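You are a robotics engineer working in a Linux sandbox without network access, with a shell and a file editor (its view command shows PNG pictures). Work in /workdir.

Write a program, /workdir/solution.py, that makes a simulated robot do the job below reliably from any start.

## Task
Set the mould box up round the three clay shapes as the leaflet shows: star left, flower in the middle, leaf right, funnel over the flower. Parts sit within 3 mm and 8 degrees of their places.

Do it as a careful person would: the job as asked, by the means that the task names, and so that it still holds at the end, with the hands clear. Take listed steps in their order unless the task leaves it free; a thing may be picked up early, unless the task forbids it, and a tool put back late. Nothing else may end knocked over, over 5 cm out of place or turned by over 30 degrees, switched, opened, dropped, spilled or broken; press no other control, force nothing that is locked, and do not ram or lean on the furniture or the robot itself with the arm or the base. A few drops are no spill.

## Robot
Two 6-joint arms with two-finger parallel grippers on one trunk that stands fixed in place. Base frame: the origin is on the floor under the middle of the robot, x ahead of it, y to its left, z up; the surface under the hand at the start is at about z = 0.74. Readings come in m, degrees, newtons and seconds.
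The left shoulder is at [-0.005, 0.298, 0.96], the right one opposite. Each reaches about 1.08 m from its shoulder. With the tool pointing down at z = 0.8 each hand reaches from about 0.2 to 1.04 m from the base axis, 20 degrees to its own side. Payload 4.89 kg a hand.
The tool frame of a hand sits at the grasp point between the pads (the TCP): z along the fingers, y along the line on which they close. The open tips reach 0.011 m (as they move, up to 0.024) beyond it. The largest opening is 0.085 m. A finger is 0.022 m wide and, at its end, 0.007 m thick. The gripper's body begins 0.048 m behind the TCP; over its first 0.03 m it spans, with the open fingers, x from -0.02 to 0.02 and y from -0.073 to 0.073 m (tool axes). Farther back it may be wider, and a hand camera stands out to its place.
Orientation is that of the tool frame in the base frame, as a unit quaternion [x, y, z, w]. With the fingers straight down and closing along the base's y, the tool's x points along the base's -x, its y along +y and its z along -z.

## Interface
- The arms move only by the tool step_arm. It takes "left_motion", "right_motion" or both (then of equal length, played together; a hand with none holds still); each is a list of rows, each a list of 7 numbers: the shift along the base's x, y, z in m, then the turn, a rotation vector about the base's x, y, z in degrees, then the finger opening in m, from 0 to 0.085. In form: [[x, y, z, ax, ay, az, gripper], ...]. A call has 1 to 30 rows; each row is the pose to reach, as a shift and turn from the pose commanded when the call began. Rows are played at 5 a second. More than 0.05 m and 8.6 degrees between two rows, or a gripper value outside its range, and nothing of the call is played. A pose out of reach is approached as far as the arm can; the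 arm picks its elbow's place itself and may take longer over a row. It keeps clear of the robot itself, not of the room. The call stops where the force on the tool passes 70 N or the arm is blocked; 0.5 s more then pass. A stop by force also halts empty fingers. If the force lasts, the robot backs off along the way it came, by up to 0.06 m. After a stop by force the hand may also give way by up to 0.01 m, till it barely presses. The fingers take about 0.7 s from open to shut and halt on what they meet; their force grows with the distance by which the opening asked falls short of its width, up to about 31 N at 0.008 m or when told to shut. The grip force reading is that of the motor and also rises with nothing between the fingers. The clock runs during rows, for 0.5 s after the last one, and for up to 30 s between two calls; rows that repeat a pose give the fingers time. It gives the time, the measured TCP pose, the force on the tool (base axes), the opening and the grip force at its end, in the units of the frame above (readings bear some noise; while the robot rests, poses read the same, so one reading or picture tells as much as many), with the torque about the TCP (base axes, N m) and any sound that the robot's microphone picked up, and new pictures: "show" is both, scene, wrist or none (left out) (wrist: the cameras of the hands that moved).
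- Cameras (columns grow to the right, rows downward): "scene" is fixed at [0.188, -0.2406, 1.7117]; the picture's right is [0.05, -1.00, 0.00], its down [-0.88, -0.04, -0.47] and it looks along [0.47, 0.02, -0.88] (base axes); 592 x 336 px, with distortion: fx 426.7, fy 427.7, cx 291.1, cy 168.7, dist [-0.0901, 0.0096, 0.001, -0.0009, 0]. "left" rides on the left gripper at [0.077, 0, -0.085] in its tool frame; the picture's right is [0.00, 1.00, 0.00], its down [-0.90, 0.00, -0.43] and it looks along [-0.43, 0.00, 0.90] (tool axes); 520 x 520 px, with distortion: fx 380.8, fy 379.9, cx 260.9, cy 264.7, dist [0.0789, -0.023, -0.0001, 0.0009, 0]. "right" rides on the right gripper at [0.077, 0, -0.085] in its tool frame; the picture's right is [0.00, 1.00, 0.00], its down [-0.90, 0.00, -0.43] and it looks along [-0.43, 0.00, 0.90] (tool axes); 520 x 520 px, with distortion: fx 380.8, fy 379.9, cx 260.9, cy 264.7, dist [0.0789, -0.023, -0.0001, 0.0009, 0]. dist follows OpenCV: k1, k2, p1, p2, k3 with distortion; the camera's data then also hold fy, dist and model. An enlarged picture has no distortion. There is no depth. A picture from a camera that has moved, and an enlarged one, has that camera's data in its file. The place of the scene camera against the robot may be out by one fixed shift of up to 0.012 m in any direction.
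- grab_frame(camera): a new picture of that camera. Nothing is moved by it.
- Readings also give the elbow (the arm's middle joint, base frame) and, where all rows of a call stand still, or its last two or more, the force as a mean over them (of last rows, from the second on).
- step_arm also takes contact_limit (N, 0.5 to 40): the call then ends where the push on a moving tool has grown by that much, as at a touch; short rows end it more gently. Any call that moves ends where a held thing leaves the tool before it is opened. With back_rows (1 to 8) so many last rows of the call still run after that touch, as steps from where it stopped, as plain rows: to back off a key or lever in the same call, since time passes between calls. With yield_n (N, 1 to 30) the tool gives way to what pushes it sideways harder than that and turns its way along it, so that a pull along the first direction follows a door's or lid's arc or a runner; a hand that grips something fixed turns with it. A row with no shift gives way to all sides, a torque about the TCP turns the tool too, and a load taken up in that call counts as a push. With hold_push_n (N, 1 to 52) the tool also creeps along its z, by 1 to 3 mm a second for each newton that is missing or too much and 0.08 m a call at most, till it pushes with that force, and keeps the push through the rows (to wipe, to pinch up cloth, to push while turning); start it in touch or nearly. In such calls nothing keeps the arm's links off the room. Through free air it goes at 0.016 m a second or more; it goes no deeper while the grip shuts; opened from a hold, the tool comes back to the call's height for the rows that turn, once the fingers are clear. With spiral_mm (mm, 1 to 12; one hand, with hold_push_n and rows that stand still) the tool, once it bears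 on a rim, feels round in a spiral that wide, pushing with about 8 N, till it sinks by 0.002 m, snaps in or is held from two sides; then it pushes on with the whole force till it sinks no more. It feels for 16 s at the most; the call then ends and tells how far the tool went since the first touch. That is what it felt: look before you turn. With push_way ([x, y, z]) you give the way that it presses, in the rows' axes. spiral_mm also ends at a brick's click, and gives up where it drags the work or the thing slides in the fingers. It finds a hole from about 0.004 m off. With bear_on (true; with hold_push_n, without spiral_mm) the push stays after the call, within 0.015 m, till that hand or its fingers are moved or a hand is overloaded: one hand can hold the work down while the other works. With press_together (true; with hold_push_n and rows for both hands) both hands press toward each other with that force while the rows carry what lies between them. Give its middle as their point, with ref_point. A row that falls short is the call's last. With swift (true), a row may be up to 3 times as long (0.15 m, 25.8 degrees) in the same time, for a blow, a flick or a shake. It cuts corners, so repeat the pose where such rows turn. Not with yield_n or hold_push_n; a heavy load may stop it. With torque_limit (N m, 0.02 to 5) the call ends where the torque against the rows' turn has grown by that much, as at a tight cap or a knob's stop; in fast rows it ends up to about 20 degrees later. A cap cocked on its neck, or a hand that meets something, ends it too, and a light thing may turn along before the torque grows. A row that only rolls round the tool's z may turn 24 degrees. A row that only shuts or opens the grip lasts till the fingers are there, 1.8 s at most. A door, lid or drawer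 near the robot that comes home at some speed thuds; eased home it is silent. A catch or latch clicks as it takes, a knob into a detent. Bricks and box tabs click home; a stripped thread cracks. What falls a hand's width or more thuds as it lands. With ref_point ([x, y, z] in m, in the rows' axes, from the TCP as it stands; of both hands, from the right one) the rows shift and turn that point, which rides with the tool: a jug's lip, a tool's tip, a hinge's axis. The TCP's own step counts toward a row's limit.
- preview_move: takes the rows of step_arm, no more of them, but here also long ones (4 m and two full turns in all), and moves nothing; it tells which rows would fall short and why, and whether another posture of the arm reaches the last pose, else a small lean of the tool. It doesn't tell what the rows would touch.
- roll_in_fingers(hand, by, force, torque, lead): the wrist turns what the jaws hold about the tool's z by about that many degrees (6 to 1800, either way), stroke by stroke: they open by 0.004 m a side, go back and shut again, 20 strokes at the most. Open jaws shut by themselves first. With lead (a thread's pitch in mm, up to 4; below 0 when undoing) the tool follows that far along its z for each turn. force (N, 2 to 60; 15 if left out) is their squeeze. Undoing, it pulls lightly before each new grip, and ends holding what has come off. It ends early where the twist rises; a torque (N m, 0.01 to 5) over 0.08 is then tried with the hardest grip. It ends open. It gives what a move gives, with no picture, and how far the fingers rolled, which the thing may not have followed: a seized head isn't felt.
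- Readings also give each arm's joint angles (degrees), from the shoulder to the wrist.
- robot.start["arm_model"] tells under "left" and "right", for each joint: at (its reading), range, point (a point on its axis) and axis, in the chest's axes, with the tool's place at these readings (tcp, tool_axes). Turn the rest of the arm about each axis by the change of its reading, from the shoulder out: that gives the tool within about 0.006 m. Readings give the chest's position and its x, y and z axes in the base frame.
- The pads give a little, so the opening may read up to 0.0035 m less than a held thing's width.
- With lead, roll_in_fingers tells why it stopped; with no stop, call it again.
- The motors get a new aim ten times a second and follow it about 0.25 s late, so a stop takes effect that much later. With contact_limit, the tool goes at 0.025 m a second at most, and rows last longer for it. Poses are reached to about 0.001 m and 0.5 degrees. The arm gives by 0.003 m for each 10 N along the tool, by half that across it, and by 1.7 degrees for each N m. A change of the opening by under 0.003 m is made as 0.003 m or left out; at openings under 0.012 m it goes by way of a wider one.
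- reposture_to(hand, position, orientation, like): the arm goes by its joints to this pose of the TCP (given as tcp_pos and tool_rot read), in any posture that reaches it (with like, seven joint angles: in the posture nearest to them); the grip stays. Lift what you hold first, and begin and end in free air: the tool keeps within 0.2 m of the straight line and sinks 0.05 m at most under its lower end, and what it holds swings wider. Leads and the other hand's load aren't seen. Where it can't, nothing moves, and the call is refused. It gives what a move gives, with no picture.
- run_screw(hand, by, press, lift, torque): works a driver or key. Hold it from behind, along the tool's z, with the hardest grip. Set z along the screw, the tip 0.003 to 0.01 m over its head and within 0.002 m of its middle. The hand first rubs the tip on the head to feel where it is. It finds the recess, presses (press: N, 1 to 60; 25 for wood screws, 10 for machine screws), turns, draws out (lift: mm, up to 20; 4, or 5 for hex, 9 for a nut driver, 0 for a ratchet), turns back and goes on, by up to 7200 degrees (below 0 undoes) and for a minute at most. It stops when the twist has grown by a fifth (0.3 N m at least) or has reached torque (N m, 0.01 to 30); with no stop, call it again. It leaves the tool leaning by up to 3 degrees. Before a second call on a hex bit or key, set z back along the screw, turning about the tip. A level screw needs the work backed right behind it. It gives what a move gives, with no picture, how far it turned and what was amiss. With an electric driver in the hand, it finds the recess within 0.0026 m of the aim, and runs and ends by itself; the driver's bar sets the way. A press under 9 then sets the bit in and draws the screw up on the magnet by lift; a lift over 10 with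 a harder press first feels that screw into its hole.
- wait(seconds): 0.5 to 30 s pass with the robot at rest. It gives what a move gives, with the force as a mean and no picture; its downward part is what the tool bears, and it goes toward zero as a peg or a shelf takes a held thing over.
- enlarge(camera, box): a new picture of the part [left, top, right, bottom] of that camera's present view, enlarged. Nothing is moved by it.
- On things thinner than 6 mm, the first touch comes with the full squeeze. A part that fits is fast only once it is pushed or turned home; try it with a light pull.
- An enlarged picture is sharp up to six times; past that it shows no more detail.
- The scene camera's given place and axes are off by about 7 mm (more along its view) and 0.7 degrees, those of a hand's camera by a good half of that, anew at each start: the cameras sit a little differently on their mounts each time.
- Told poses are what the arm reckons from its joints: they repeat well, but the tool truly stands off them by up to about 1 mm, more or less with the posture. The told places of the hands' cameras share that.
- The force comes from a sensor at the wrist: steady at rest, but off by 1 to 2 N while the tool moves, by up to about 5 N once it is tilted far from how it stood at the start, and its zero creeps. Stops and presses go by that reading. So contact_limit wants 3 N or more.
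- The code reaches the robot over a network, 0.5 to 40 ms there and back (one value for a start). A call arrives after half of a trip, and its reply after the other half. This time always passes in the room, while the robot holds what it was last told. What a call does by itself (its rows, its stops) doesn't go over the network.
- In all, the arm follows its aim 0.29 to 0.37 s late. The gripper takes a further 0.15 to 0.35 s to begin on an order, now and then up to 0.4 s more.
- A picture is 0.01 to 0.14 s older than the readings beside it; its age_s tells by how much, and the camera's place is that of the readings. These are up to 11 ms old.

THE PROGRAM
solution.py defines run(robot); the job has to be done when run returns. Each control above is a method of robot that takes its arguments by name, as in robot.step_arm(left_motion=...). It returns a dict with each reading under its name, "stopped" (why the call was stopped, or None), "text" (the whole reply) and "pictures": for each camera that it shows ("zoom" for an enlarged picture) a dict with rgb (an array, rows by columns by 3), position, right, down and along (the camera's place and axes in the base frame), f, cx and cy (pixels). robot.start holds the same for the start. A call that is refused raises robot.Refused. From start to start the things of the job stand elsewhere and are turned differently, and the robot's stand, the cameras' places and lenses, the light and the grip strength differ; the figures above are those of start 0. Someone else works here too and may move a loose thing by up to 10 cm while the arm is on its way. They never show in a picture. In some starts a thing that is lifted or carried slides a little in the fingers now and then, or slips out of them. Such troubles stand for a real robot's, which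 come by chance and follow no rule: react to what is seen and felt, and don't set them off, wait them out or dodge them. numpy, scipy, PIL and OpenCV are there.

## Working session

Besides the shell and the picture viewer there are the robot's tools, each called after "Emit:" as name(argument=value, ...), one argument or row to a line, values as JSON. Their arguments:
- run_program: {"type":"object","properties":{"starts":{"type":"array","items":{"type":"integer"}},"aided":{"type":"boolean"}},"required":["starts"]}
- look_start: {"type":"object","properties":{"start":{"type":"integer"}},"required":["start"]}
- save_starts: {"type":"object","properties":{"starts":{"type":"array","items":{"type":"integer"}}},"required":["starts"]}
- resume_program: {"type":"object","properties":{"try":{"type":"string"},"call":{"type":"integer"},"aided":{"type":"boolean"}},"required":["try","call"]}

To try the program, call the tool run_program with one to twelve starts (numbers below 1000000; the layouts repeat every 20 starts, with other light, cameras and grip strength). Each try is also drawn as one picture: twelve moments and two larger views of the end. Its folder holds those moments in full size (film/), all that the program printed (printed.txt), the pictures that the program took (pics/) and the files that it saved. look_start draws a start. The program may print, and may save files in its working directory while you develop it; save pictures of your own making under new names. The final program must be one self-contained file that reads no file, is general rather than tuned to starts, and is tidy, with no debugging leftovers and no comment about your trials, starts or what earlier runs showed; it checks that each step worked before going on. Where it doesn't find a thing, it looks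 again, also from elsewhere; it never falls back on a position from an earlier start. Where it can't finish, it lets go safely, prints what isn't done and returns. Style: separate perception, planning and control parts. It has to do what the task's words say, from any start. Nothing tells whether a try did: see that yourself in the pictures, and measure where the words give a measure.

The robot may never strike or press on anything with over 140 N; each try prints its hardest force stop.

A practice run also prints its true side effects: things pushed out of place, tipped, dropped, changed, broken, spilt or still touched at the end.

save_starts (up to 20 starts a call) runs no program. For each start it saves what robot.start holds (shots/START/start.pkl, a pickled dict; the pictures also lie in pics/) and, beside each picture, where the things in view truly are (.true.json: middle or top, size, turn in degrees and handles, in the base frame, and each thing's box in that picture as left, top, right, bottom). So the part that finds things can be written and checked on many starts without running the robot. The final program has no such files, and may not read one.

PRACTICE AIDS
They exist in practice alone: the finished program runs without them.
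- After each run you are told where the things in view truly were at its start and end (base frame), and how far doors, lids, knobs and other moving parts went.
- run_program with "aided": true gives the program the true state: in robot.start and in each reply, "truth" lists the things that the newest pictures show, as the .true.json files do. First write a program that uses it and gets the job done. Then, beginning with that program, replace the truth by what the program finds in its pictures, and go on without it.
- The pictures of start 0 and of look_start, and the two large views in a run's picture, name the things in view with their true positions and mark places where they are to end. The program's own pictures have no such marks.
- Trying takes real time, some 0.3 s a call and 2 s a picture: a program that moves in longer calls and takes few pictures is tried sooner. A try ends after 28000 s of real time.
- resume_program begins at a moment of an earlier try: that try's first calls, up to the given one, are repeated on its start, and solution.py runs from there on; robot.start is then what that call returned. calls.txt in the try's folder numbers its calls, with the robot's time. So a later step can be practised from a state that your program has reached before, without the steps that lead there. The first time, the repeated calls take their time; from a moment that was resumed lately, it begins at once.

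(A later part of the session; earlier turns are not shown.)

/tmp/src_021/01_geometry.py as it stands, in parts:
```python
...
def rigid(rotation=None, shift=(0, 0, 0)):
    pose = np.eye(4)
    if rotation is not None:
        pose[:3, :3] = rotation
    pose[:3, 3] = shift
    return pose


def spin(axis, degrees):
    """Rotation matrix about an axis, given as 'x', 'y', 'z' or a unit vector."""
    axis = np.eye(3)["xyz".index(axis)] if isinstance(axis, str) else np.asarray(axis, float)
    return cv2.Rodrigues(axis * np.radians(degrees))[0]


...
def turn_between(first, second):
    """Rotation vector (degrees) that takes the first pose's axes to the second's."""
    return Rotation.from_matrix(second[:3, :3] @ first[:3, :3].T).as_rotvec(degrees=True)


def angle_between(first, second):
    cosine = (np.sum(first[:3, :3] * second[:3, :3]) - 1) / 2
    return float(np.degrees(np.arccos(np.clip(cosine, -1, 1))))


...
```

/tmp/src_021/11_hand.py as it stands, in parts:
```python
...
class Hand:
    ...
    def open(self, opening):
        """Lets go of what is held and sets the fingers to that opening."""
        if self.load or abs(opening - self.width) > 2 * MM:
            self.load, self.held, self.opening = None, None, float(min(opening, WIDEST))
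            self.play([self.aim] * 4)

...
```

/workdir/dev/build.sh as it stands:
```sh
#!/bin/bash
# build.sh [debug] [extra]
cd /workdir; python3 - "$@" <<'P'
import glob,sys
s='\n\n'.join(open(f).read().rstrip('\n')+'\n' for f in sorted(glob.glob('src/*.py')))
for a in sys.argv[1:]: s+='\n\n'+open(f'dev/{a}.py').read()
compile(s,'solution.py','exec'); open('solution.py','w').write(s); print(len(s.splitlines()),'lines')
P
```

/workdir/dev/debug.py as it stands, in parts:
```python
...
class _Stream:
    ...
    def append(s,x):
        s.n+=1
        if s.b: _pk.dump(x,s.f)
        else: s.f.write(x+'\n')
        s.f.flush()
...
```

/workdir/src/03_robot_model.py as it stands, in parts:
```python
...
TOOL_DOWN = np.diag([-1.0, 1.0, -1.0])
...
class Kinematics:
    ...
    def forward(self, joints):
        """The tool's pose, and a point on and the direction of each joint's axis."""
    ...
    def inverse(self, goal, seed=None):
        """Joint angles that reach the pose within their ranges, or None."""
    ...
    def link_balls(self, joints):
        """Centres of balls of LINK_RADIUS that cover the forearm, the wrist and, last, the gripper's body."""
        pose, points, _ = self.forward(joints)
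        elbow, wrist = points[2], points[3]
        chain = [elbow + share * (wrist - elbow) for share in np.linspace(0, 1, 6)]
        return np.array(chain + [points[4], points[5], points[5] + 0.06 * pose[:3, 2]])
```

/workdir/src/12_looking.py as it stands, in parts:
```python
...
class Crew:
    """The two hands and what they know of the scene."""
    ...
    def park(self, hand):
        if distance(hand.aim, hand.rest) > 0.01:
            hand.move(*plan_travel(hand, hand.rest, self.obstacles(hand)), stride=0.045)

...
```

Emit:
run_program(
  starts=[56,57,58,59,60,61,62,63,64,65],
  aided=true,
)

```text
start 56: the program ran to its end; ended at 996 s after 463 calls; force stops 0; side effects: none; picture: runs/021_start56/film.png
truly, at the start (base frame, m): cream clay star middle [0.563, -0.23, 0.765], turned -90.0 degrees; brown clay flower middle [0.573, -0.382, 0.763], turned -5.0 degrees; grey clay leaf middle [0.492, -0.212, 0.752], turned 104.0 degrees; pink key stud middle [0.483, 0.063, 0.746], turned -80.0 degrees; pink key stud middle [0.498, -0.262, 0.752], turned -63.0 degrees; long blue wall middle [0.583, 0.19, 0.781], turned -90.0 degrees; long blue wall middle [0.693, 0.19, 0.781], turned -90.0 degrees; short blue wall middle [0.748, 0.19, 0.781], turned -90.0 degrees; short blue wall middle [0.638, 0.19, 0.781], turned -90.0 degrees; orange corner clip middle [0.635, -0.182, 0.761], turned 78.0 degrees; orange corner clip middle [0.674, -0.246, 0.761], turned -109.0 degrees; orange corner clip middle [0.635, 0.101, 0.761], turned 11.0 degrees; orange corner clip middle [0.798, -0.213, 0.761], turned -25.0 degrees; white funnel bridge middle [0.755, -0.319, 0.773], turned 177.0 degrees; yellow t-shirt middle [0.667, -0.525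, 0.775], its own corners (two of the hem, then the upper outer ends) [[0.586, -0.52, 0.742], [0.662, -0.502, 0.741], [0.683, -0.623, 0.741], [0.606, -0.452, 0.743]], the middle of its top edge [0.759, -0.578, 0.742], 17% lying open; black mould base middle [0.678, -0.03, 0.763], turned -90.0 degrees
truly, at the end (base frame, m): cream clay star middle [0.678, 0.012, 0.775], turned 90.0 degrees; brown clay flower middle [0.678, -0.03, 0.775], turned 90.0 degrees; grey clay leaf middle [0.678, -0.072, 0.775], turned -90.0 degrees; pink key stud middle [0.652, -0.051, 0.776], turned 101.0 degrees; pink key stud middle [0.704, -0.009, 0.776], turned 76.0 degrees; long blue wall middle [0.719, -0.031, 0.788], turned -90.0 degrees; long blue wall middle [0.637, -0.03, 0.788], turned -90.0 degrees; short blue wall middle [0.678, -0.098, 0.788], turned 180.0 degrees; short blue wall middle [0.678, 0.038, 0.788], turned 180.0 degrees; orange corner clip middle [0.711, 0.031, 0.811], turned 180.0 degrees; orange corner clip middle [0.711, -0.091, 0.811], turned 90.0 degrees; orange corner clip middle [0.645, -0.091, 0.811], turned 0.0 degrees; orange corner clip middle [0.645, 0.03, 0.811], turned -90.0 degrees; white funnel bridge middle [0.678, -0.03, 0.827], turned 90.0 degrees; black mould base middle [0.678, -0.03, 0.763], turned -90.0 degrees; mould parts board middle [0.668, -0.03, 0.753], turned -90.0 degrees
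The stud is in place.
The stud is in place.
The leaf is in place.
The star is in place.
The flower is in place.
The long wall is in place.
The long wall is in place.
The short wall is in place.
The short wall is in place.
The clip is in place.
The clip is in place.
The clip is in place.
The clip is in place.
The bridge is in place.
The mould box is set up.

start 57: the program ran to its end; ended at 820 s after 422 calls; force stops 0; side effects: none; picture: runs/021_start57/film.png
truly, at the start (base frame, m): cream clay star middle [0.52, -0.277, 0.751], turned 176.0 degrees; brown clay flower middle [0.519, -0.367, 0.751], turned 58.0 degrees; grey clay leaf middle [0.559, -0.195, 0.75], turned -1.0 degrees; pink key stud middle [0.608, -0.008, 0.764], turned -111.0 degrees; pink key stud middle [0.603, 0.036, 0.764], turned 33.0 degrees; long blue wall middle [0.633, 0.14, 0.781], turned -90.0 degrees; long blue wall middle [0.743, 0.14, 0.781], turned -90.0 degrees; short blue wall middle [0.798, 0.14, 0.781], turned -90.0 degrees; short blue wall middle [0.688, 0.14, 0.781], turned -90.0 degrees; orange corner clip middle [0.845, -0.218, 0.761], turned -36.0 degrees; orange corner clip middle [0.678, -0.222, 0.761], turned -65.0 degrees; orange corner clip middle [0.755, -0.222, 0.761], turned -90.0 degrees; orange corner clip middle [0.819, -0.291, 0.761], turned 57.0 degrees; white funnel bridge middle [0.701, -0.436, 0.773], turned -74.0 degrees; yellow t-shirt middle [0.717, -0.575, 0.775], its own corners (two of the hem, then the upper outer ends) [[0.636, -0.57, 0.742], [0.712, -0.552, 0.741], [0.733, -0.673, 0.741], [0.656, -0.502, 0.743]], the middle of its top edge [0.809, -0.628, 0.742], 17% lying open; black mould base middle [0.728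, -0.08, 0.763], turned -90.0 degrees
truly, at the end (base frame, m): cream clay star middle [0.728, -0.038, 0.775], turned 90.0 degrees; brown clay flower middle [0.729, -0.08, 0.775], turned 90.0 degrees; grey clay leaf middle [0.728, -0.122, 0.775], turned 90.0 degrees; pink key stud middle [0.703, -0.101, 0.776], turned -103.0 degrees; pink key stud middle [0.755, -0.059, 0.776], turned 2.0 degrees; long blue wall middle [0.769, -0.08, 0.788], turned -90.0 degrees; long blue wall middle [0.688, -0.08, 0.788], turned -90.0 degrees; short blue wall middle [0.728, -0.148, 0.788], turned 180.0 degrees; short blue wall middle [0.728, -0.012, 0.788], turned -180.0 degrees; orange corner clip middle [0.695, -0.02, 0.811], turned -90.0 degrees; orange corner clip middle [0.695, -0.14, 0.811], turned 0.0 degrees; orange corner clip middle [0.761, -0.02, 0.811], turned 180.0 degrees; orange corner clip middle [0.761, -0.14, 0.811], turned 91.0 degrees; white funnel bridge middle [0.729, -0.08, 0.827], turned -90.0 degrees; black mould base middle [0.728, -0.08, 0.763], turned -90.0 degrees; mould parts board middle [0.718, -0.08, 0.753], turned -90.0 degrees
The stud is in place.
The stud is in place.
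The leaf is in place.
The star is in place.
The flower is in place.
The long wall is in place.
The long wall is in place.
The short wall is in place.
The short wall is in place.
The clip is in place.
The clip is in place.
The clip is in place.
The clip is in place.
The bridge is in place.
The mould box is set up.

start 58: the program ran to its end; ended at 1014 s after 515 calls; force stops 0; side effects: none; picture: runs/021_start58/film.png
truly, at the start (base frame, m): cream clay star middle [0.563, -0.291, 0.763], turned 102.0 degrees; brown clay flower middle [0.587, -0.381, 0.763], turned 103.0 degrees; grey clay leaf middle [0.513, -0.22, 0.765], turned -90.0 degrees; pink key stud middle [0.451, -0.215, 0.752], turned 102.0 degrees; pink key stud middle [0.432, -0.306, 0.752], turned -124.0 degrees; long blue wall middle [0.533, 0.14, 0.781], turned -90.0 degrees; long blue wall middle [0.643, 0.14, 0.781], turned -90.0 degrees; short blue wall middle [0.698, 0.14, 0.781], turned -90.0 degrees; short blue wall middle [0.588, 0.14, 0.781], turned -90.0 degrees; orange corner clip middle [0.741, -0.108, 0.761], turned -137.0 degrees; orange corner clip middle [0.755, -0.263, 0.761], turned -99.0 degrees; orange corner clip middle [0.656, -0.222, 0.761], turned -90.0 degrees; orange corner clip middle [0.596, -0.21, 0.761], turned -127.0 degrees; white funnel bridge middle [0.725, -0.406, 0.773], turned -178.0 degrees; yellow t-shirt middle [0.617, -0.575, 0.775], its own corners (two of the hem, then the upper outer ends) [[0.537, -0.57, 0.742], [0.612, -0.552, 0.741], [0.634, -0.673, 0.741], [0.557, -0.502, 0.743]], the middle of its top edge [0.709, -0.627, 0.742], 17% lying open; black mould base middle [0.628, -0.08, 0.763], turned -90.0 degrees
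truly, at the end (base frame, m): cream clay star middle [0.628, -0.037, 0.775], turned -90.0 degrees; brown clay flower middle [0.628, -0.079, 0.775], turned 90.0 degrees; grey clay leaf middle [0.628, -0.121, 0.775], turned -90.0 degrees; pink key stud middle [0.655, -0.058, 0.776], turned 150.0 degrees; pink key stud middle [0.603, -0.1, 0.776], turned 7.0 degrees; long blue wall middle [0.669, -0.079, 0.788], turned -90.0 degrees; long blue wall middle [0.588, -0.079, 0.788], turned -90.0 degrees; short blue wall middle [0.629, -0.147, 0.788], turned 180.0 degrees; short blue wall middle [0.629, -0.011, 0.788], turned 180.0 degrees; orange corner clip middle [0.661, -0.139, 0.811], turned 90.0 degrees; orange corner clip middle [0.595, -0.019, 0.811], turned -90.0 degrees; orange corner clip middle [0.661, -0.018, 0.811], turned -180.0 degrees; orange corner clip middle [0.595, -0.139, 0.811], turned 0.0 degrees; white funnel bridge middle [0.628, -0.079, 0.827], turned 90.0 degrees; black mould base middle [0.628, -0.079, 0.763], turned -90.0 degrees; mould parts board middle [0.618, -0.08, 0.753], turned -90.0 degrees
The stud is in place.
The stud is in place.
The leaf is in place.
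Trouble: the fingers shut to 0.0 mm on a star of 30.2 mm
The star is in place.
The flower is in place.
The long wall is in place.
The long wall is in place.
Trouble: the short wall sits 6.0 mm and 0 degrees off its place
The short wall is in place.
The clip is in place.
The clip is in place.
The clip is in place.
The clip is in place.
The bridge is in place.
The mould box is set up.

start 59: the program ran to its end; ended at 852 s after 434 calls; force stops 0; side effects: none; picture: runs/021_start59/film.png
truly, at the start (base frame, m): cream clay star middle [0.544, -0.17, 0.751], turned 52.0 degrees; brown clay flower middle [0.547, -0.317, 0.751], turned 116.0 degrees; grey clay leaf middle [0.595, -0.1, 0.764], turned -173.0 degrees; pink key stud middle [0.639, -0.138, 0.764], turned 5.0 degrees; pink key stud middle [0.589, 0.064, 0.764], turned -9.0 degrees; long blue wall middle [0.633, 0.19, 0.781], turned -90.0 degrees; long blue wall middle [0.743, 0.19, 0.781], turned -90.0 degrees; short blue wall middle [0.798, 0.19, 0.781], turned -90.0 degrees; short blue wall middle [0.688, 0.19, 0.781], turned -90.0 degrees; orange corner clip middle [0.818, -0.19, 0.761], turned 156.0 degrees; orange corner clip middle [0.707, -0.236, 0.761], turned 66.0 degrees; orange corner clip middle [0.755, -0.172, 0.761], turned -90.0 degrees; orange corner clip middle [0.785, -0.247, 0.761], turned -10.0 degrees; white funnel bridge middle [0.819, -0.371, 0.773], turned -42.0 degrees; yellow t-shirt middle [0.717, -0.525, 0.775], its own corners (two of the hem, then the upper outer ends) [[0.636, -0.52, 0.742], [0.712, -0.502, 0.741], [0.733, -0.623, 0.741], [0.656, -0.452, 0.743]], the middle of its top edge [0.809, -0.578, 0.742], 17% lying open; black mould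 base middle [0.728, -0.03, 0.763], turned -90.0 degrees
truly, at the end (base frame, m): cream clay star middle [0.728, 0.013, 0.775], turned 90.0 degrees; brown clay flower middle [0.728, -0.029, 0.775], turned -90.0 degrees; grey clay leaf middle [0.729, -0.071, 0.775], turned -89.0 degrees; pink key stud middle [0.754, -0.008, 0.776], turned 15.0 degrees; pink key stud middle [0.703, -0.05, 0.776], turned -65.0 degrees; long blue wall middle [0.769, -0.029, 0.788], turned -90.0 degrees; long blue wall middle [0.688, -0.029, 0.788], turned -90.0 degrees; short blue wall middle [0.728, -0.097, 0.788], turned -180.0 degrees; short blue wall middle [0.728, 0.039, 0.788], turned -180.0 degrees; orange corner clip middle [0.695, 0.032, 0.811], turned -89.0 degrees; orange corner clip middle [0.695, -0.089, 0.811], turned 0.0 degrees; orange corner clip middle [0.761, 0.032, 0.811], turned -180.0 degrees; orange corner clip middle [0.761, -0.089, 0.811], turned 90.0 degrees; white funnel bridge middle [0.728, -0.029, 0.827], turned -90.0 degrees; black mould base middle [0.728, -0.029, 0.763], turned -90.0 degrees; mould parts board middle [0.718, -0.03, 0.753], turned -90.0 degrees
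The stud is in place.
The stud is in place.
The flower is in place.
The leaf is in place.
The star is in place.
The long wall is in place.
The long wall is in place.
The short wall is in place.
The short wall is in place.
The clip is in place.
The clip is in place.
The clip is in place.
The clip is in place.
The bridge is in place.
The mould box is set up.

start 60: the program ran to its end; ended at 918 s after 467 calls; force stops 0; side effects: none; picture: runs/021_start60/film.png
truly, at the start (base frame, m): cream clay star middle [0.461, -0.365, 0.751], turned 156.0 degrees; brown clay flower middle [0.603, -0.4, 0.763], turned 55.0 degrees; grey clay leaf middle [0.563, -0.27, 0.765], turned -90.0 degrees; pink key stud middle [0.484, -0.271, 0.752], turned -31.0 degrees; pink key stud middle [0.554, -0.222, 0.764], turned -168.0 degrees; long blue wall middle [0.583, 0.09, 0.781], turned -90.0 degrees; long blue wall middle [0.693, 0.09, 0.781], turned -90.0 degrees; short blue wall middle [0.748, 0.09, 0.781], turned -90.0 degrees; short blue wall middle [0.638, 0.09, 0.781], turned -90.0 degrees; orange corner clip middle [0.788, -0.293, 0.761], turned 80.0 degrees; orange corner clip middle [0.636, -0.342, 0.761], turned -90.0 degrees; orange corner clip middle [0.635, -0.269, 0.761], turned 131.0 degrees; orange corner clip middle [0.802, -0.228, 0.761], turned 14.0 degrees; white funnel bridge middle [0.744, -0.44, 0.773], turned 17.0 degrees; black mould base middle [0.678, -0.13, 0.763], turned -90.0 degrees; mould parts board middle [0.668, -0.13, 0.753], turned -90.0 degrees
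truly, at the end (base frame, m): cream clay star middle [0.679, -0.088, 0.775], turned 90.0 degrees; brown clay flower middle [0.678, -0.129, 0.775], turned 90.0 degrees; grey clay leaf middle [0.679, -0.172, 0.775], turned -90.0 degrees; pink key stud middle [0.653, -0.15, 0.776], turned 13.0 degrees; pink key stud middle [0.705, -0.109, 0.776], turned -159.0 degrees; long blue wall middle [0.719, -0.13, 0.788], turned -90.0 degrees; long blue wall middle [0.638, -0.129, 0.788], turned -90.0 degrees; short blue wall middle [0.679, -0.198, 0.788], turned 0.0 degrees; short blue wall middle [0.678, -0.062, 0.788], turned -180.0 degrees; orange corner clip middle [0.712, -0.19, 0.811], turned 90.0 degrees; orange corner clip middle [0.711, -0.069, 0.811], turned -180.0 degrees; orange corner clip middle [0.646, -0.191, 0.811], turned 0.0 degrees; orange corner clip middle [0.646, -0.069, 0.811], turned -90.0 degrees; white funnel bridge middle [0.679, -0.129, 0.827], turned -90.0 degrees; black mould base middle [0.679, -0.13, 0.763], turned -90.0 degrees; mould parts board middle [0.668, -0.13, 0.753], turned -90.0 degrees
The stud is in place.
The stud is in place.
The flower is in place.
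The leaf is in place.
The star is in place.
The long wall is in place.
Trouble: the long wall has left the right hand
The long wall is in place.
The short wall is in place.
The short wall is in place.
The clip is in place.
The clip is in place.
The clip is in place.
The clip is in place.
The bridge is in place.
The mould box is set up.

start 61: the program ran to its end; ended at 945 s after 441 calls; force stops 0; side effects: none; picture: runs/021_start61/film.png
truly, at the start (base frame, m): cream clay star middle [0.492, -0.156, 0.75], turned -11.0 degrees; brown clay flower middle [0.613, -0.24, 0.765], turned -90.0 degrees; grey clay leaf middle [0.541, -0.148, 0.752], turned 8.0 degrees; pink key stud middle [0.586, 0.134, 0.764], turned -21.0 degrees; pink key stud middle [0.585, 0.104, 0.764], turned 68.0 degrees; long blue wall middle [0.633, 0.24, 0.781], turned -90.0 degrees; long blue wall middle [0.743, 0.24, 0.781], turned -90.0 degrees; short blue wall middle [0.798, 0.24, 0.781], turned -90.0 degrees; short blue wall middle [0.688, 0.24, 0.781], turned -90.0 degrees; orange corner clip middle [0.746, -0.161, 0.761], turned 18.0 degrees; orange corner clip middle [0.83, -0.152, 0.761], turned 27.0 degrees; orange corner clip middle [0.685, -0.183, 0.761], turned -169.0 degrees; orange corner clip middle [0.854, -0.019, 0.761], turned -166.0 degrees; white funnel bridge middle [0.795, -0.285, 0.773], turned -75.0 degrees; yellow t-shirt middle [0.717, -0.475, 0.775], its own corners (two of the hem, then the upper outer ends) [[0.636, -0.47, 0.742], [0.712, -0.452, 0.741], [0.733, -0.573, 0.741], [0.656, -0.402, 0.743]], the middle of its top edge [0.809, -0.528, 0.742], 17% lying open; black mould base middle [0.728, 0.02, 0.763], turned -90.0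 degrees
truly, at the end (base frame, m): cream clay star middle [0.728, 0.062, 0.775], turned -90.0 degrees; brown clay flower middle [0.729, 0.02, 0.775], turned -90.0 degrees; grey clay leaf middle [0.728, -0.022, 0.775], turned -90.0 degrees; pink key stud middle [0.755, 0.041, 0.776], turned -13.0 degrees; pink key stud middle [0.703, 0.0, 0.776], turned 3.0 degrees; long blue wall middle [0.769, 0.02, 0.788], turned -90.0 degrees; long blue wall middle [0.688, 0.02, 0.788], turned -90.0 degrees; short blue wall middle [0.728, -0.048, 0.788], turned 180.0 degrees; short blue wall middle [0.728, 0.088, 0.788], turned -180.0 degrees; orange corner clip middle [0.761, -0.041, 0.811], turned 90.0 degrees; orange corner clip middle [0.696, 0.081, 0.811], turned -90.0 degrees; orange corner clip middle [0.695, -0.04, 0.811], turned 0.0 degrees; orange corner clip middle [0.762, 0.081, 0.811], turned -180.0 degrees; white funnel bridge middle [0.729, 0.021, 0.827], turned 90.0 degrees; black mould base middle [0.728, 0.02, 0.763], turned -90.0 degrees; mould parts board middle [0.718, 0.02, 0.753], turned -90.0 degrees
The stud is in place.
The stud is in place.
The leaf is in place.
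The star is in place.
The flower is in place.
The long wall is in place.
The long wall is in place.
The short wall is in place.
The short wall is in place.
The clip is in place.
The clip is in place.
The clip is in place.
The clip is in place.
The bridge is in place.
The mould box is set up.

start 62: the program ran to its end; ended at 1092 s after 536 calls; force stops 0; side effects: none; picture: runs/021_start62/film.png
truly, at the start (base frame, m): cream clay star middle [0.606, -0.206, 0.762], turned 31.0 degrees; brown clay flower middle [0.482, -0.36, 0.751], turned 178.0 degrees; grey clay leaf middle [0.465, -0.13, 0.751], turned -2.0 degrees; pink key stud middle [0.503, -0.257, 0.752], turned 54.0 degrees; pink key stud middle [0.551, 0.001, 0.764], turned -38.0 degrees; long blue wall middle [0.583, 0.14, 0.781], turned -90.0 degrees; long blue wall middle [0.693, 0.14, 0.781], turned -90.0 degrees; short blue wall middle [0.748, 0.14, 0.781], turned -90.0 degrees; short blue wall middle [0.638, 0.14, 0.781], turned -90.0 degrees; orange corner clip middle [0.801, -0.079, 0.761], turned -18.0 degrees; orange corner clip middle [0.718, -0.21, 0.761], turned -80.0 degrees; orange corner clip middle [0.792, -0.221, 0.761], turned -101.0 degrees; orange corner clip middle [0.705, -0.292, 0.761], turned -90.0 degrees; white funnel bridge middle [0.782, -0.351, 0.773], turned -171.0 degrees; yellow t-shirt middle [0.667, -0.575, 0.775], its own corners (two of the hem, then the upper outer ends) [[0.586, -0.57, 0.742], [0.662, -0.552, 0.741], [0.683, -0.673, 0.741], [0.606, -0.502, 0.743]], the middle of its top edge [0.759, -0.628, 0.742], 17% lying open; black mould base middle [0.678, -0.08, 0.763], turned -90.0 degrees
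truly, at the end (base frame, m): cream clay star middle [0.678, -0.038, 0.775], turned -90.0 degrees; brown clay flower middle [0.678, -0.08, 0.775], turned 90.0 degrees; grey clay leaf middle [0.678, -0.122, 0.775], turned 90.0 degrees; pink key stud middle [0.652, -0.101, 0.776], turned -168.0 degrees; pink key stud middle [0.704, -0.059, 0.776], turned -97.0 degrees; long blue wall middle [0.719, -0.08, 0.788], turned -90.0 degrees; long blue wall middle [0.638, -0.08, 0.788], turned -90.0 degrees; short blue wall middle [0.679, -0.148, 0.788], turned 0.0 degrees; short blue wall middle [0.678, -0.012, 0.788], turned -180.0 degrees; orange corner clip middle [0.645, -0.019, 0.811], turned -90.0 degrees; orange corner clip middle [0.711, -0.019, 0.811], turned -179.0 degrees; orange corner clip middle [0.711, -0.14, 0.811], turned 90.0 degrees; orange corner clip middle [0.645, -0.141, 0.811], turned 0.0 degrees; white funnel bridge middle [0.678, -0.079, 0.827], turned 90.0 degrees; black mould base middle [0.678, -0.08, 0.763], turned -90.0 degrees; mould parts board middle [0.668, -0.08, 0.753], turned -90.0 degrees
The stud is in place.
The stud is in place.
The leaf is in place.
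The flower is in place.
The star is in place.
The long wall is in place.
The long wall is in place.
The short wall is in place.
Trouble: the short wall has left the left hand
The short wall is in place.
The clip is in place.
The clip is in place.
The clip is in place.
The clip is in place.
The bridge is in place.
The mould box is set up.

start 63: the program ran to its end; ended at 1288 s after 586 calls; force stops 0; side effects: none; picture: runs/021_start63/film.png
truly, at the start (base frame, m): cream clay star middle [0.452, -0.177, 0.752], turned -151.0 degrees; brown clay flower middle [0.422, -0.243, 0.751], turned -131.0 degrees; grey clay leaf middle [0.477, -0.01, 0.764], turned -93.0 degrees; pink key stud middle [0.458, 0.073, 0.752], turned 16.0 degrees; pink key stud middle [0.51, 0.133, 0.764], turned 75.0 degrees; long blue wall middle [0.533, 0.24, 0.781], turned -90.0 degrees; long blue wall middle [0.643, 0.24, 0.781], turned -90.0 degrees; short blue wall middle [0.698, 0.24, 0.781], turned -90.0 degrees; short blue wall middle [0.588, 0.24, 0.781], turned -90.0 degrees; orange corner clip middle [0.585, -0.122, 0.761], turned -90.0 degrees; orange corner clip middle [0.617, -0.181, 0.761], turned -121.0 degrees; orange corner clip middle [0.655, -0.122, 0.761], turned -90.0 degrees; orange corner clip middle [0.712, -0.191, 0.761], turned -56.0 degrees; white funnel bridge middle [0.599, -0.28, 0.773], turned 132.0 degrees; black mould base middle [0.628, 0.02, 0.763], turned -90.0 degrees; mould parts board middle [0.618, 0.02, 0.753], turned -90.0 degrees
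truly, at the end (base frame, m): cream clay star middle [0.628, 0.063, 0.775], turned -90.0 degrees; brown clay flower middle [0.628, 0.021, 0.775], turned -89.0 degrees; grey clay leaf middle [0.628, -0.021, 0.775], turned -90.0 degrees; pink key stud middle [0.602, 0.0, 0.776], turned -46.0 degrees; pink key stud middle [0.654, 0.042, 0.776], turned 176.0 degrees; long blue wall middle [0.669, 0.021, 0.788], turned -90.0 degrees; long blue wall middle [0.588, 0.021, 0.788], turned -90.0 degrees; short blue wall middle [0.628, -0.047, 0.788], turned -180.0 degrees; short blue wall middle [0.628, 0.089, 0.788], turned -180.0 degrees; orange corner clip middle [0.595, -0.04, 0.811], turned 0.0 degrees; orange corner clip middle [0.661, 0.082, 0.811], turned -180.0 degrees; orange corner clip middle [0.661, -0.039, 0.811], turned 90.0 degrees; orange corner clip middle [0.594, 0.082, 0.811], turned -90.0 degrees; white funnel bridge middle [0.628, 0.021, 0.827], turned -90.0 degrees; black mould base middle [0.628, 0.021, 0.763], turned -90.0 degrees; mould parts board middle [0.618, 0.02, 0.753], turned -90.0 degrees
The stud is in place.
Trouble: the stud is no longer where it was
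Trouble: the fingers shut to 12.8 mm on a stud of 15.8 mm
Trouble: the stud has to be put aside for now
Trouble: the stud has left the right hand
The stud is in place.
The star is in place.
The leaf is in place.
The flower is in place.
The long wall is in place.
The long wall is in place.
The short wall is in place.
The short wall is in place.
The clip is in place.
The clip is in place.
The clip is in place.
The clip is in place.
The bridge is in place.
The mould box is set up.

start 64: the program ran to its end; ended at 983 s after 482 calls; force stops 0; side effects: none; picture: runs/021_start64/film.png
truly, at the start (base frame, m): cream clay star middle [0.492, -0.285, 0.751], turned -52.0 degrees; brown clay flower middle [0.584, -0.431, 0.763], turned -61.0 degrees; grey clay leaf middle [0.492, -0.223, 0.752], turned -44.0 degrees; pink key stud middle [0.501, 0.016, 0.752], turned 59.0 degrees; pink key stud middle [0.549, -0.021, 0.764], turned 146.0 degrees; long blue wall middle [0.583, 0.14, 0.781], turned -90.0 degrees; long blue wall middle [0.693, 0.14, 0.781], turned -90.0 degrees; short blue wall middle [0.748, 0.14, 0.781], turned -90.0 degrees; short blue wall middle [0.638, 0.14, 0.781], turned -90.0 degrees; orange corner clip middle [0.642, -0.211, 0.761], turned -164.0 degrees; orange corner clip middle [0.789, -0.271, 0.761], turned -66.0 degrees; orange corner clip middle [0.778, -0.167, 0.761], turned -8.0 degrees; orange corner clip middle [0.709, -0.284, 0.761], turned -155.0 degrees; white funnel bridge middle [0.767, -0.356, 0.773], turned 81.0 degrees; yellow t-shirt middle [0.667, -0.575, 0.775], its own corners (two of the hem, then the upper outer ends) [[0.586, -0.57, 0.742], [0.662, -0.552, 0.741], [0.683, -0.673, 0.741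], [0.606, -0.502, 0.743]], the middle of its top edge [0.759, -0.628, 0.742], 17% lying open; black mould base middle [0.678, -0.08, 0.763], turned -90.0 degrees
truly, at the end (base frame, m): cream clay star middle [0.678, -0.038, 0.775], turned -90.0 degrees; brown clay flower middle [0.678, -0.08, 0.775], turned 90.0 degrees; grey clay leaf middle [0.679, -0.122, 0.775], turned 90.0 degrees; pink key stud middle [0.652, -0.101, 0.776], turned 48.0 degrees; pink key stud middle [0.704, -0.059, 0.776], turned -140.0 degrees; long blue wall middle [0.719, -0.08, 0.788], turned -90.0 degrees; long blue wall middle [0.638, -0.08, 0.788], turned -90.0 degrees; short blue wall middle [0.678, -0.148, 0.788], turned 0.0 degrees; short blue wall middle [0.678, -0.012, 0.788], turned -180.0 degrees; orange corner clip middle [0.645, -0.141, 0.811], turned 0.0 degrees; orange corner clip middle [0.644, -0.02, 0.811], turned -90.0 degrees; orange corner clip middle [0.711, -0.141, 0.811], turned 89.0 degrees; orange corner clip middle [0.711, -0.02, 0.811], turned 179.0 degrees; white funnel bridge middle [0.678, -0.08, 0.827], turned -90.0 degrees; black mould base middle [0.678, -0.08, 0.763], turned -90.0 degrees; mould parts board middle [0.668, -0.08, 0.753], turned -90.0 degrees
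The stud is in place.
The stud is in place.
The leaf is in place.
The star is in place.
The flower is in place.
Trouble: the long wall has left the right hand
The long wall is in place.
The long wall is in place.
The short wall is in place.
The short wall is in place.
The clip is in place.
The clip is in place.
The clip is in place.
The clip is in place.
The bridge is in place.
The mould box is set up.

start 65: the program ran to its end; ended at 541 s after 264 calls; force stops 0; side effects: none; picture: runs/021_start65/film.png
truly, at the start (base frame, m): cream clay star middle [0.513, -0.23, 0.765], turned -90.0 degrees; brown clay flower middle [0.565, -0.38, 0.763], turned -151.0 degrees; grey clay leaf middle [0.513, -0.17, 0.765], turned -90.0 degrees; pink key stud middle [0.487, -0.136, 0.764], turned 102.0 degrees; pink key stud middle [0.461, -0.075, 0.752], turned 25.0 degrees; long blue wall middle [0.533, 0.19, 0.781], turned -90.0 degrees; long blue wall middle [0.643, 0.19, 0.781], turned -90.0 degrees; short blue wall middle [0.698, 0.19, 0.781], turned -90.0 degrees; short blue wall middle [0.588, 0.19, 0.781], turned -90.0 degrees; orange corner clip middle [0.734, -0.229, 0.761], turned 86.0 degrees; orange corner clip middle [0.59, -0.223, 0.761], turned -169.0 degrees; orange corner clip middle [0.749, 0.079, 0.761], turned -114.0 degrees; orange corner clip middle [0.665, -0.204, 0.761], turned -153.0 degrees; white funnel bridge middle [0.653, -0.332, 0.773], turned 149.0 degrees; yellow t-shirt middle [0.617, -0.525, 0.775], its own corners (two of the hem, then the upper outer ends) [[0.537, -0.52, 0.742], [0.612, -0.502, 0.741], [0.634, -0.623, 0.741], [0.556, -0.452, 0.743]], the middle of its top edge [0.709, -0.577, 0.742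], 17% lying open; black mould base middle [0.628, -0.03, 0.763], turned -90.0 degrees
truly, at the end (base frame, m): cream clay star middle [0.513, -0.23, 0.765], turned -90.0 degrees; brown clay flower middle [0.565, -0.38, 0.763], turned -151.0 degrees; grey clay leaf middle [0.513, -0.17, 0.765], turned -90.0 degrees; pink key stud middle [0.654, -0.008, 0.776], turned 133.0 degrees; pink key stud middle [0.602, -0.051, 0.776], turned -87.0 degrees; long blue wall middle [0.533, 0.19, 0.781], turned -90.0 degrees; long blue wall middle [0.643, 0.19, 0.781], turned -90.0 degrees; short blue wall middle [0.698, 0.19, 0.781], turned -90.0 degrees; short blue wall middle [0.588, 0.19, 0.781], turned -90.0 degrees; orange corner clip middle [0.734, -0.229, 0.761], turned 86.0 degrees; orange corner clip middle [0.59, -0.223, 0.761], turned -169.0 degrees; orange corner clip middle [0.749, 0.079, 0.761], turned -114.0 degrees; orange corner clip middle [0.665, -0.204, 0.761], turned -153.0 degrees; white funnel bridge middle [0.653, -0.332, 0.773], turned 149.0 degrees; yellow t-shirt middle [0.617, -0.525, 0.775], its own corners (two of the hem, then the upper outer ends) [[0.537, -0.52, 0.742], [0.612, -0.502, 0.741], [0.634, -0.623, 0.741], [0.556, -0.452, 0.743]], the middle of its top edge [0.709, -0.577, 0.742], 17% lying open; black mould base middle [0.628, -0.03, 0.763], turned -90.0 degrees
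The stud is in place.
Trouble: the stud is no longer where it was
Trouble: the stud has to be put aside for now
The stud is in place.
Trouble: the right hand fell short of its goal
Trouble: the right hand fell short of its goal
Trouble: the right hand fell short of its goal
Trouble: the right hand fell short of its goal
Trouble: the right hand fell short of its goal
Trouble: the right hand fell short of its goal
Trouble: the right hand fell short of its goal
Trouble: the right hand fell short of its goal
Trouble: the right hand fell short of its goal
Trouble: the right hand fell short of its goal
Trouble: the right hand fell short of its goal
Trouble: the right hand fell short of its goal
Trouble: the right hand fell short of its goal
Trouble: the right hand fell short of its goal
Trouble: the right hand fell short of its goal
Trouble: the right hand fell short of its goal
Trouble: the right hand fell short of its goal
Trouble: the right hand fell short of its goal
Trouble: the right hand fell short of its goal
Trouble: the right hand fell short of its goal
Trouble: the right hand fell short of its goal
Trouble: the right hand fell short of its goal
Trouble: the right hand fell short of its goal
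Trouble: the right hand fell short of its goal
Trouble: the right hand fell short of its goal
Trouble: the right hand fell short of its goal
Trouble: the right hand fell short of its goal
Trouble: the right hand fell short of its goal
Trouble: the right hand fell short of its goal
Trouble: the right hand fell short of its goal
Trouble: the right hand fell short of its goal
Trouble: the right hand fell short of its goal
Trouble: the right hand fell short of its goal
Trouble: the right hand fell short of its goal
Trouble: the right hand fell short of its goal
Trouble: the right hand fell short of its goal
Trouble: the right hand fell short of its goal
Trouble: the right hand fell short of its goal
Trouble: the right hand fell short of its goal
Trouble: the right hand fell short of its goal
Trouble: the right hand fell short of its goal
Trouble: the right hand fell short of its goal
Trouble: the right hand fell short of its goal
Trouble: the right hand fell short of its goal
Trouble: the right hand fell short of its goal
Giving up: the right hand fell short of its goal
Trouble: the right hand fell short of its goal
Not in place: 1 x star, 1 x flower, 1 x leaf, 2 x long wall, 2 x short wall, 4 x clip, 1 x bridge
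```

```bash
cd /workdir; grep -vE "^\S+ \S+ +(fit|search)" runs/021_start65/log.txt | sed -n '/ANYPICK/,$p' | cut -c1-260 | head -48
```

```text
[266s cpu60] ANYPICK left w 24.7 room 9 cost 3.3 tilt 0
[294s cpu60]   creep  err [-0.16  0.55  0.22] 0.22 F [-0.6  0.3  0. ] call 112
[296s cpu60]   creep  err [ 0.34 -0.05  0.02] 0.51 F [0.6 0.2 0. ] call 113
[298s cpu60]  shut 24.5 vs 24.7
[300s cpu60] TROUBLE in advance the stud has to be put aside for now
[311s cpu61]   stop: stopped in row 24 (left hand): the force on the tool changed by as muc
[311s cpu61]   creep TOUCH err [ 0.09 -0.39  8.81] 0.28 F [0.4 0.2 0.4] call 117
[315s cpu61] done put_down call 119
[363s cpu63] survey [('long wall', None, 533, 190, 780, 0), ('short wall', None, 588, 190, 781, 0), ('long wall', None, 643, 190, 780, 0), ('short wall', None, 698, 190, 781, 0), ('stud', 0, 602, -50, 776, 0), ('clip', None, 734, -228, 760, 1), ('clip', None, 
[372s cpu64] measured right stud [ 388.2 -228.8  746.7] [ 387.9 -226.8  746.8] t93.0 y10.5
[372s cpu70] PLAN stud cost 7.8 left->right w 5/13 gripcost 1.1 tilt 3/0 seat 1 tcp [ 0.  0. 26.]
[396s cpu70]   creep  err [0.25 0.19 0.08] 0.35 F [ 0.5 -0.5  1.1] call 151
[398s cpu70]   creep  err [0.37 0.27 0.16] 0.32 F [ 0.4  0.  -0.1] call 152
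[400s cpu70]  shut 4.7 vs 5.2
[417s cpu70]   creep  err [-0.36 -0.04 -0.25] 0.16 F [-0.7  0.4  0.3] call 161
[419s cpu70]   creep  err [ 0.23 -0.42  0.13] 0.45 F [-0.8 -0.1  0.8] call 162
[421s cpu70]  shut 12.5 vs 12.8
[426s cpu70] done hand_over call 165
[438s cpu70]   creep  err [-0.33  0.01 -0.15] 0.17 F [-0.3 -0.4 -1.1] call 171
[440s cpu70]   creep  err [-0.33  0.02  0.13] 0.34 F [ 0.4 -0.6 -0.9] call 174
[443s cpu70]   creep  err [-0.03  0.52  0.73] 0.32 F [-0.2 -1.   1.3] call 175
[447s cpu70] done insert call 177
[447s cpu71] done mount call 179
[456s cpu71] measured right leaf [ 512.8 -169.3  766. ] [ 512.8 -169.3  763.5] t0.8 y-180.0
[463s cpu72] measured right star [ 512.9 -229.4  766.7] [ 512.9 -229.4  763.8] t0.2 y-179.7
[479s cpu74] TEXT right hand out of reach, approached as far as the arm can: row 3 (row 3: the arm would meet the robot's body; short by 0.011 m and 8.0 degrees)
[479s cpu74] TROUBLE in advance/measure/find_peg/travel the right hand fell short of its goal
[480s cpu74] TEXT right hand out of reach, approached as far as the arm can: row 1 (row 1: the arm would meet the robot's body; short by 0.019 m and 3.0 degrees)
[480s cpu74] TEXT right hand out of reach, approached as far as the arm can: row 1 (row 1: the arm would meet the robot's body; short by 0.02 m and 0.0 degrees)
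[484s cpu74] TEXT right hand out of reach, approached as far as the arm can: row 1 (row 1: the arm would meet the robot's body; short by 0.022 m and 4.0 degrees)
[484s cpu74] TROUBLE in survey/travel the right hand fell short of its goal
[484s cpu74] TEXT right hand out of reach, approached as far as the arm can: row 1 (row 1: the arm would meet the robot's body; short by 0.019 m and 3.0 degrees)
[485s cpu74] TEXT right hand out of reach, approached as far as the arm can: row 1 (row 1: the arm would meet the robot's body; short by 0.02 m and 0.0 degrees)
[486s cpu74] TEXT right hand out of reach, approached as far as the arm can: row 1 (row 1: the arm would meet the robot's body; short by 0.022 m and 4.0 degrees)
[486s cpu74] TROUBLE in survey/travel the right hand fell short of its goal
[487s cpu74] TEXT right hand out of reach, approached as far as the arm can: row 1 (row 1: the arm would meet the robot's body; short by 0.019 m and 3.0 degrees)
[488s cpu74] TEXT right hand out of reach, approached as far as the arm can: row 1 (row 1: the arm would meet the robot's body; short by 0.02 m and 0.0 degrees)
[489s cpu74] TEXT right hand out of reach, approached as far as the arm can: row 1 (row 1: the arm would meet the robot's body; short by 0.022 m and 4.0 degrees)
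[489s cpu74] TROUBLE in survey/travel the right hand fell short of its goal
[490s cpu74] TEXT right hand out of reach, approached as far as the arm can: row 1 (row 1: the arm would meet the robot's body; short by 0.019 m and 3.0 degrees)
[490s cpu74] TEXT right hand out of reach, approached as far as the arm can: row 1 (row 1: the arm would meet the robot's body; short by 0.02 m and 0.0 degrees)
[491s cpu74] TEXT right hand out of reach, approached as far as the arm can: row 1 (row 1: the arm would meet the robot's body; short by 0.022 m and 4.0 degrees)
[491s cpu74] TROUBLE in survey/travel the right hand fell short of its goal
[492s cpu74] TEXT right hand out of reach, approached as far as the arm can: row 1 (row 1: the arm would meet the robot's body; short by 0.019 m and 3.0 degrees)
[493s cpu74] TEXT right hand out of reach, approached as far as the arm can: row 1 (row 1: the arm would meet the robot's body; short by 0.02 m and 0.0 degrees)
[494s cpu74] TEXT right hand out of reach, approached as far as the arm can: row 1 (row 1: the arm would meet the robot's body; short by 0.022 m and 4.0 degrees)
[494s cpu74] TROUBLE in survey/travel the right hand fell short of its goal
[495s cpu74] TEXT right hand out of reach, approached as far as the arm can: row 1 (row 1: the arm would meet the robot's body; short by 0.019 m and 3.0 degrees)
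```

View /workdir/runs/021_start65/film.png

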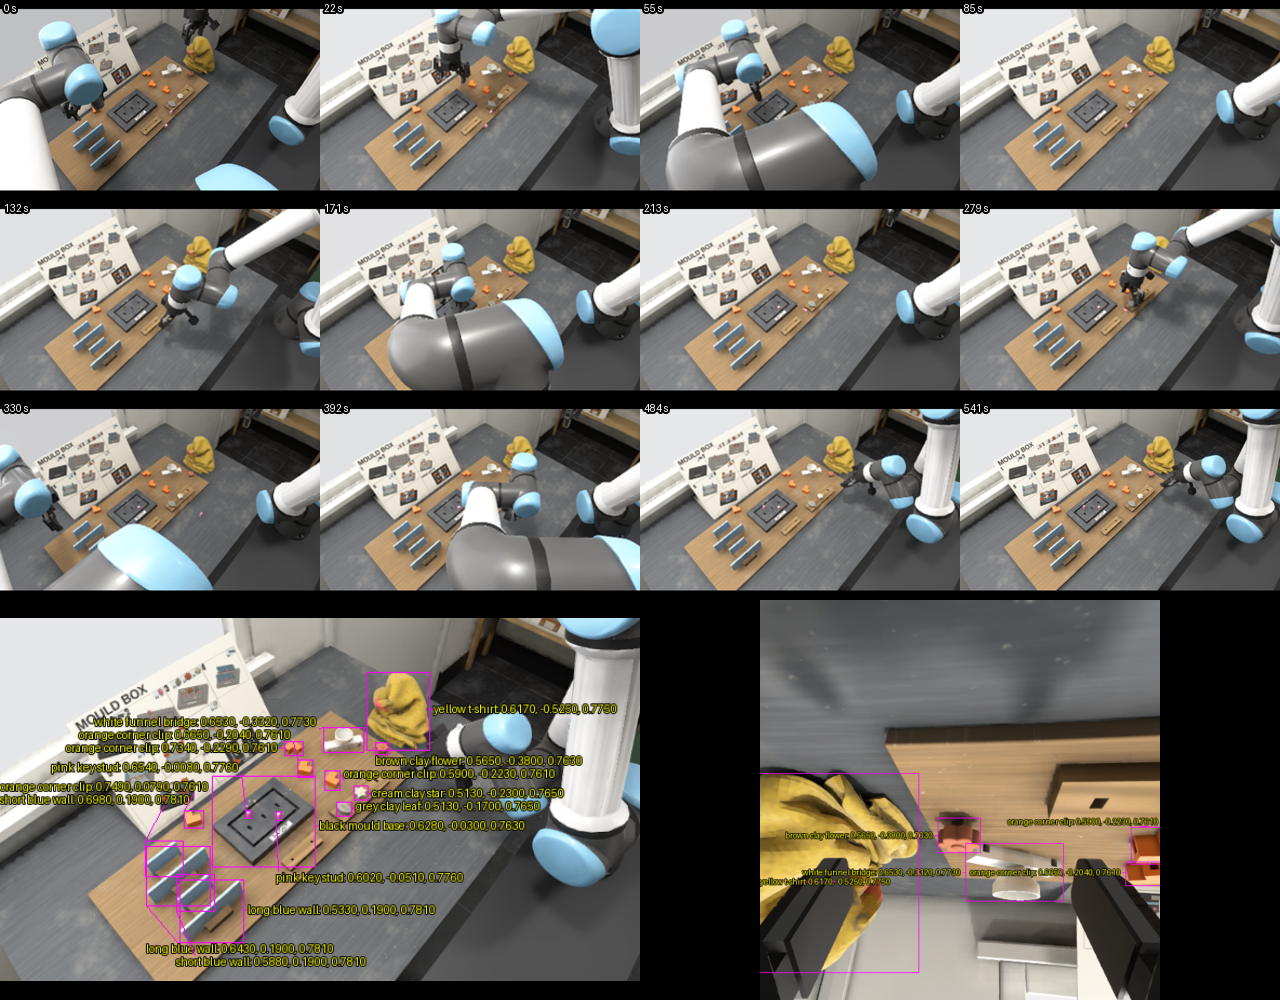

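```bash
cd /workdir; grep -h "TEXT" runs/0[12]*_start*/log.txt | grep -oE "\(row [0-9]+: [^;]*" | sed 's/row [0-9]*: //' | sort | uniq -c; grep -l "TEXT.*would meet" runs/*/log.txt; cat > dev/probe.py <<'E'
# ---- development only: maps where the arm would meet the robot itself
import pickle as _pk, re as _re
def run(robot):
    rng=np.random.default_rng(1); out=[]
    crew=Crew(robot)
    for h in crew.hands: crew.park(h)
    for h in crew.hands:
        k=h.kinematics; n=0
        while n<330:
            head=rng.uniform(-180,180); tilt=rng.uniform(0,100)
            tool=rigid(spin('z',head)@spin('y',-tilt)@spin('z',rng.uniform(-180,180))@TOOL_DOWN,(rng.uniform(.15,.55),rng.uniform(-.3,.6)*np.sign(h.rest[1,3]),rng.uniform(.76,1.15)))
            j=k.inverse(tool)
            if j is None or k.link_balls(j)[:,2].min()<.80: continue
            js=[h.joints+(j-h.joints)*s for s in np.linspace(0,1,31)[1:]]
            poses=[k.forward(q)[0] for q in js]
            if max(angle_between(h.aim,p) for p in poses)>160: continue
            rows=[np.r_[p[:3,3]-h.aim[:3,3],turn_between(h.aim,p),.085].tolist() for p in poses]
            try: r=robot.preview_move(**{h.side+'_motion':rows})
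            except robot.Refused as e: print(e); continue
            if n<1: print({a:str(b)[:300] for a,b in r.items()})
            out.append((h.side,js,r['text'])); n+=1
    _pk.dump((out,{a:b for a,b in robot.start.items() if a!='text'}),open('probe.pkl','wb'))
E
dev/build.sh probe
```

```text
     79 (the arm would meet the robot's body
runs/013_start3/log.txt
runs/016_start36/log.txt
runs/017_start44/log.txt
runs/017_start45/log.txt
runs/018_start53/log.txt
runs/018_start55/log.txt
runs/021_start65/log.txt
2326 lines
```

Emit:
run_program(
  starts=[65],
  aided=true,
)

```text
start 65: the program ran to its end; ended at 18 s after 662 calls; force stops 0; side effects: none; picture: runs/022_start65/film.png
truly, at the start (base frame, m): cream clay star middle [0.513, -0.23, 0.765], turned -90.0 degrees; brown clay flower middle [0.565, -0.38, 0.763], turned -151.0 degrees; grey clay leaf middle [0.513, -0.17, 0.765], turned -90.0 degrees; pink key stud middle [0.487, -0.136, 0.764], turned 102.0 degrees; pink key stud middle [0.461, -0.075, 0.752], turned 25.0 degrees; long blue wall middle [0.533, 0.19, 0.781], turned -90.0 degrees; long blue wall middle [0.643, 0.19, 0.781], turned -90.0 degrees; short blue wall middle [0.698, 0.19, 0.781], turned -90.0 degrees; short blue wall middle [0.588, 0.19, 0.781], turned -90.0 degrees; orange corner clip middle [0.734, -0.229, 0.761], turned 86.0 degrees; orange corner clip middle [0.59, -0.223, 0.761], turned -169.0 degrees; orange corner clip middle [0.749, 0.079, 0.761], turned -114.0 degrees; orange corner clip middle [0.665, -0.204, 0.761], turned -153.0 degrees; white funnel bridge middle [0.653, -0.332, 0.773], turned 149.0 degrees; yellow t-shirt middle [0.617, -0.525, 0.775], its own corners (two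 of the hem, then the upper outer ends) [[0.537, -0.52, 0.742], [0.612, -0.502, 0.741], [0.634, -0.623, 0.741], [0.556, -0.452, 0.743]], the middle of its top edge [0.709, -0.577, 0.742], 17% lying open; black mould base middle [0.628, -0.03, 0.763], turned -90.0 degrees
truly, at the end (base frame, m): cream clay star middle [0.513, -0.23, 0.765], turned -90.0 degrees; brown clay flower middle [0.565, -0.38, 0.763], turned -151.0 degrees; grey clay leaf middle [0.513, -0.17, 0.765], turned -90.0 degrees; pink key stud middle [0.487, -0.136, 0.764], turned 102.0 degrees; pink key stud middle [0.461, -0.075, 0.752], turned 25.0 degrees; long blue wall middle [0.533, 0.19, 0.781], turned -90.0 degrees; long blue wall middle [0.643, 0.19, 0.781], turned -90.0 degrees; short blue wall middle [0.698, 0.19, 0.781], turned -90.0 degrees; short blue wall middle [0.588, 0.19, 0.781], turned -90.0 degrees; orange corner clip middle [0.734, -0.229, 0.761], turned 86.0 degrees; orange corner clip middle [0.59, -0.223, 0.761], turned -169.0 degrees; orange corner clip middle [0.749, 0.079, 0.761], turned -114.0 degrees; orange corner clip middle [0.665, -0.204, 0.761], turned -153.0 degrees; white funnel bridge middle [0.653, -0.332, 0.773], turned 149.0 degrees; yellow t-shirt middle [0.617, -0.525, 0.775], its own corners (two of the hem, then the upper outer ends) [[0.537, -0.52, 0.742], [0.612, -0.502, 0.741], [0.634, -0.623, 0.741], [0.556, -0.452, 0.743]], the middle of its top edge [0.709, -0.577, 0.742], 17% lying open
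{'stopped': 'None', 'text': 'every row is in reach', 'every row is in reach': '', 'truth': "[{'name': 'cream clay star', 'centre': [0.513, -0.23, 0.765], 'size': [0.03, 0.035, 0.023], 'yaw': -90.0, 'tilt': 0, 'foot_top_z': [0.754, 0.777]}, {'name': 'brown clay flower', 'centre': [0.565, -0.38, 0.763], 'size': [0.033, 0.03, 0.023], 'yaw': -151.0, 'tilt': 0, 'foot_top_z': [0.752, 0.775]}, {'", 'pictures': '{}'}
{'stopped': 'None', 'text': 'every row is in reach', 'every row is in reach': '', 'truth': "[{'name': 'cream clay star', 'centre': [0.513, -0.23, 0.765], 'size': [0.03, 0.035, 0.023], 'yaw': -90.0, 'tilt': 0, 'foot_top_z': [0.754, 0.777]}, {'name': 'brown clay flower', 'centre': [0.565, -0.38, 0.763], 'size': [0.033, 0.03, 0.023], 'yaw': -151.0, 'tilt': 0, 'foot_top_z': [0.752, 0.775]}, {'", 'pictures': '{}'}
```

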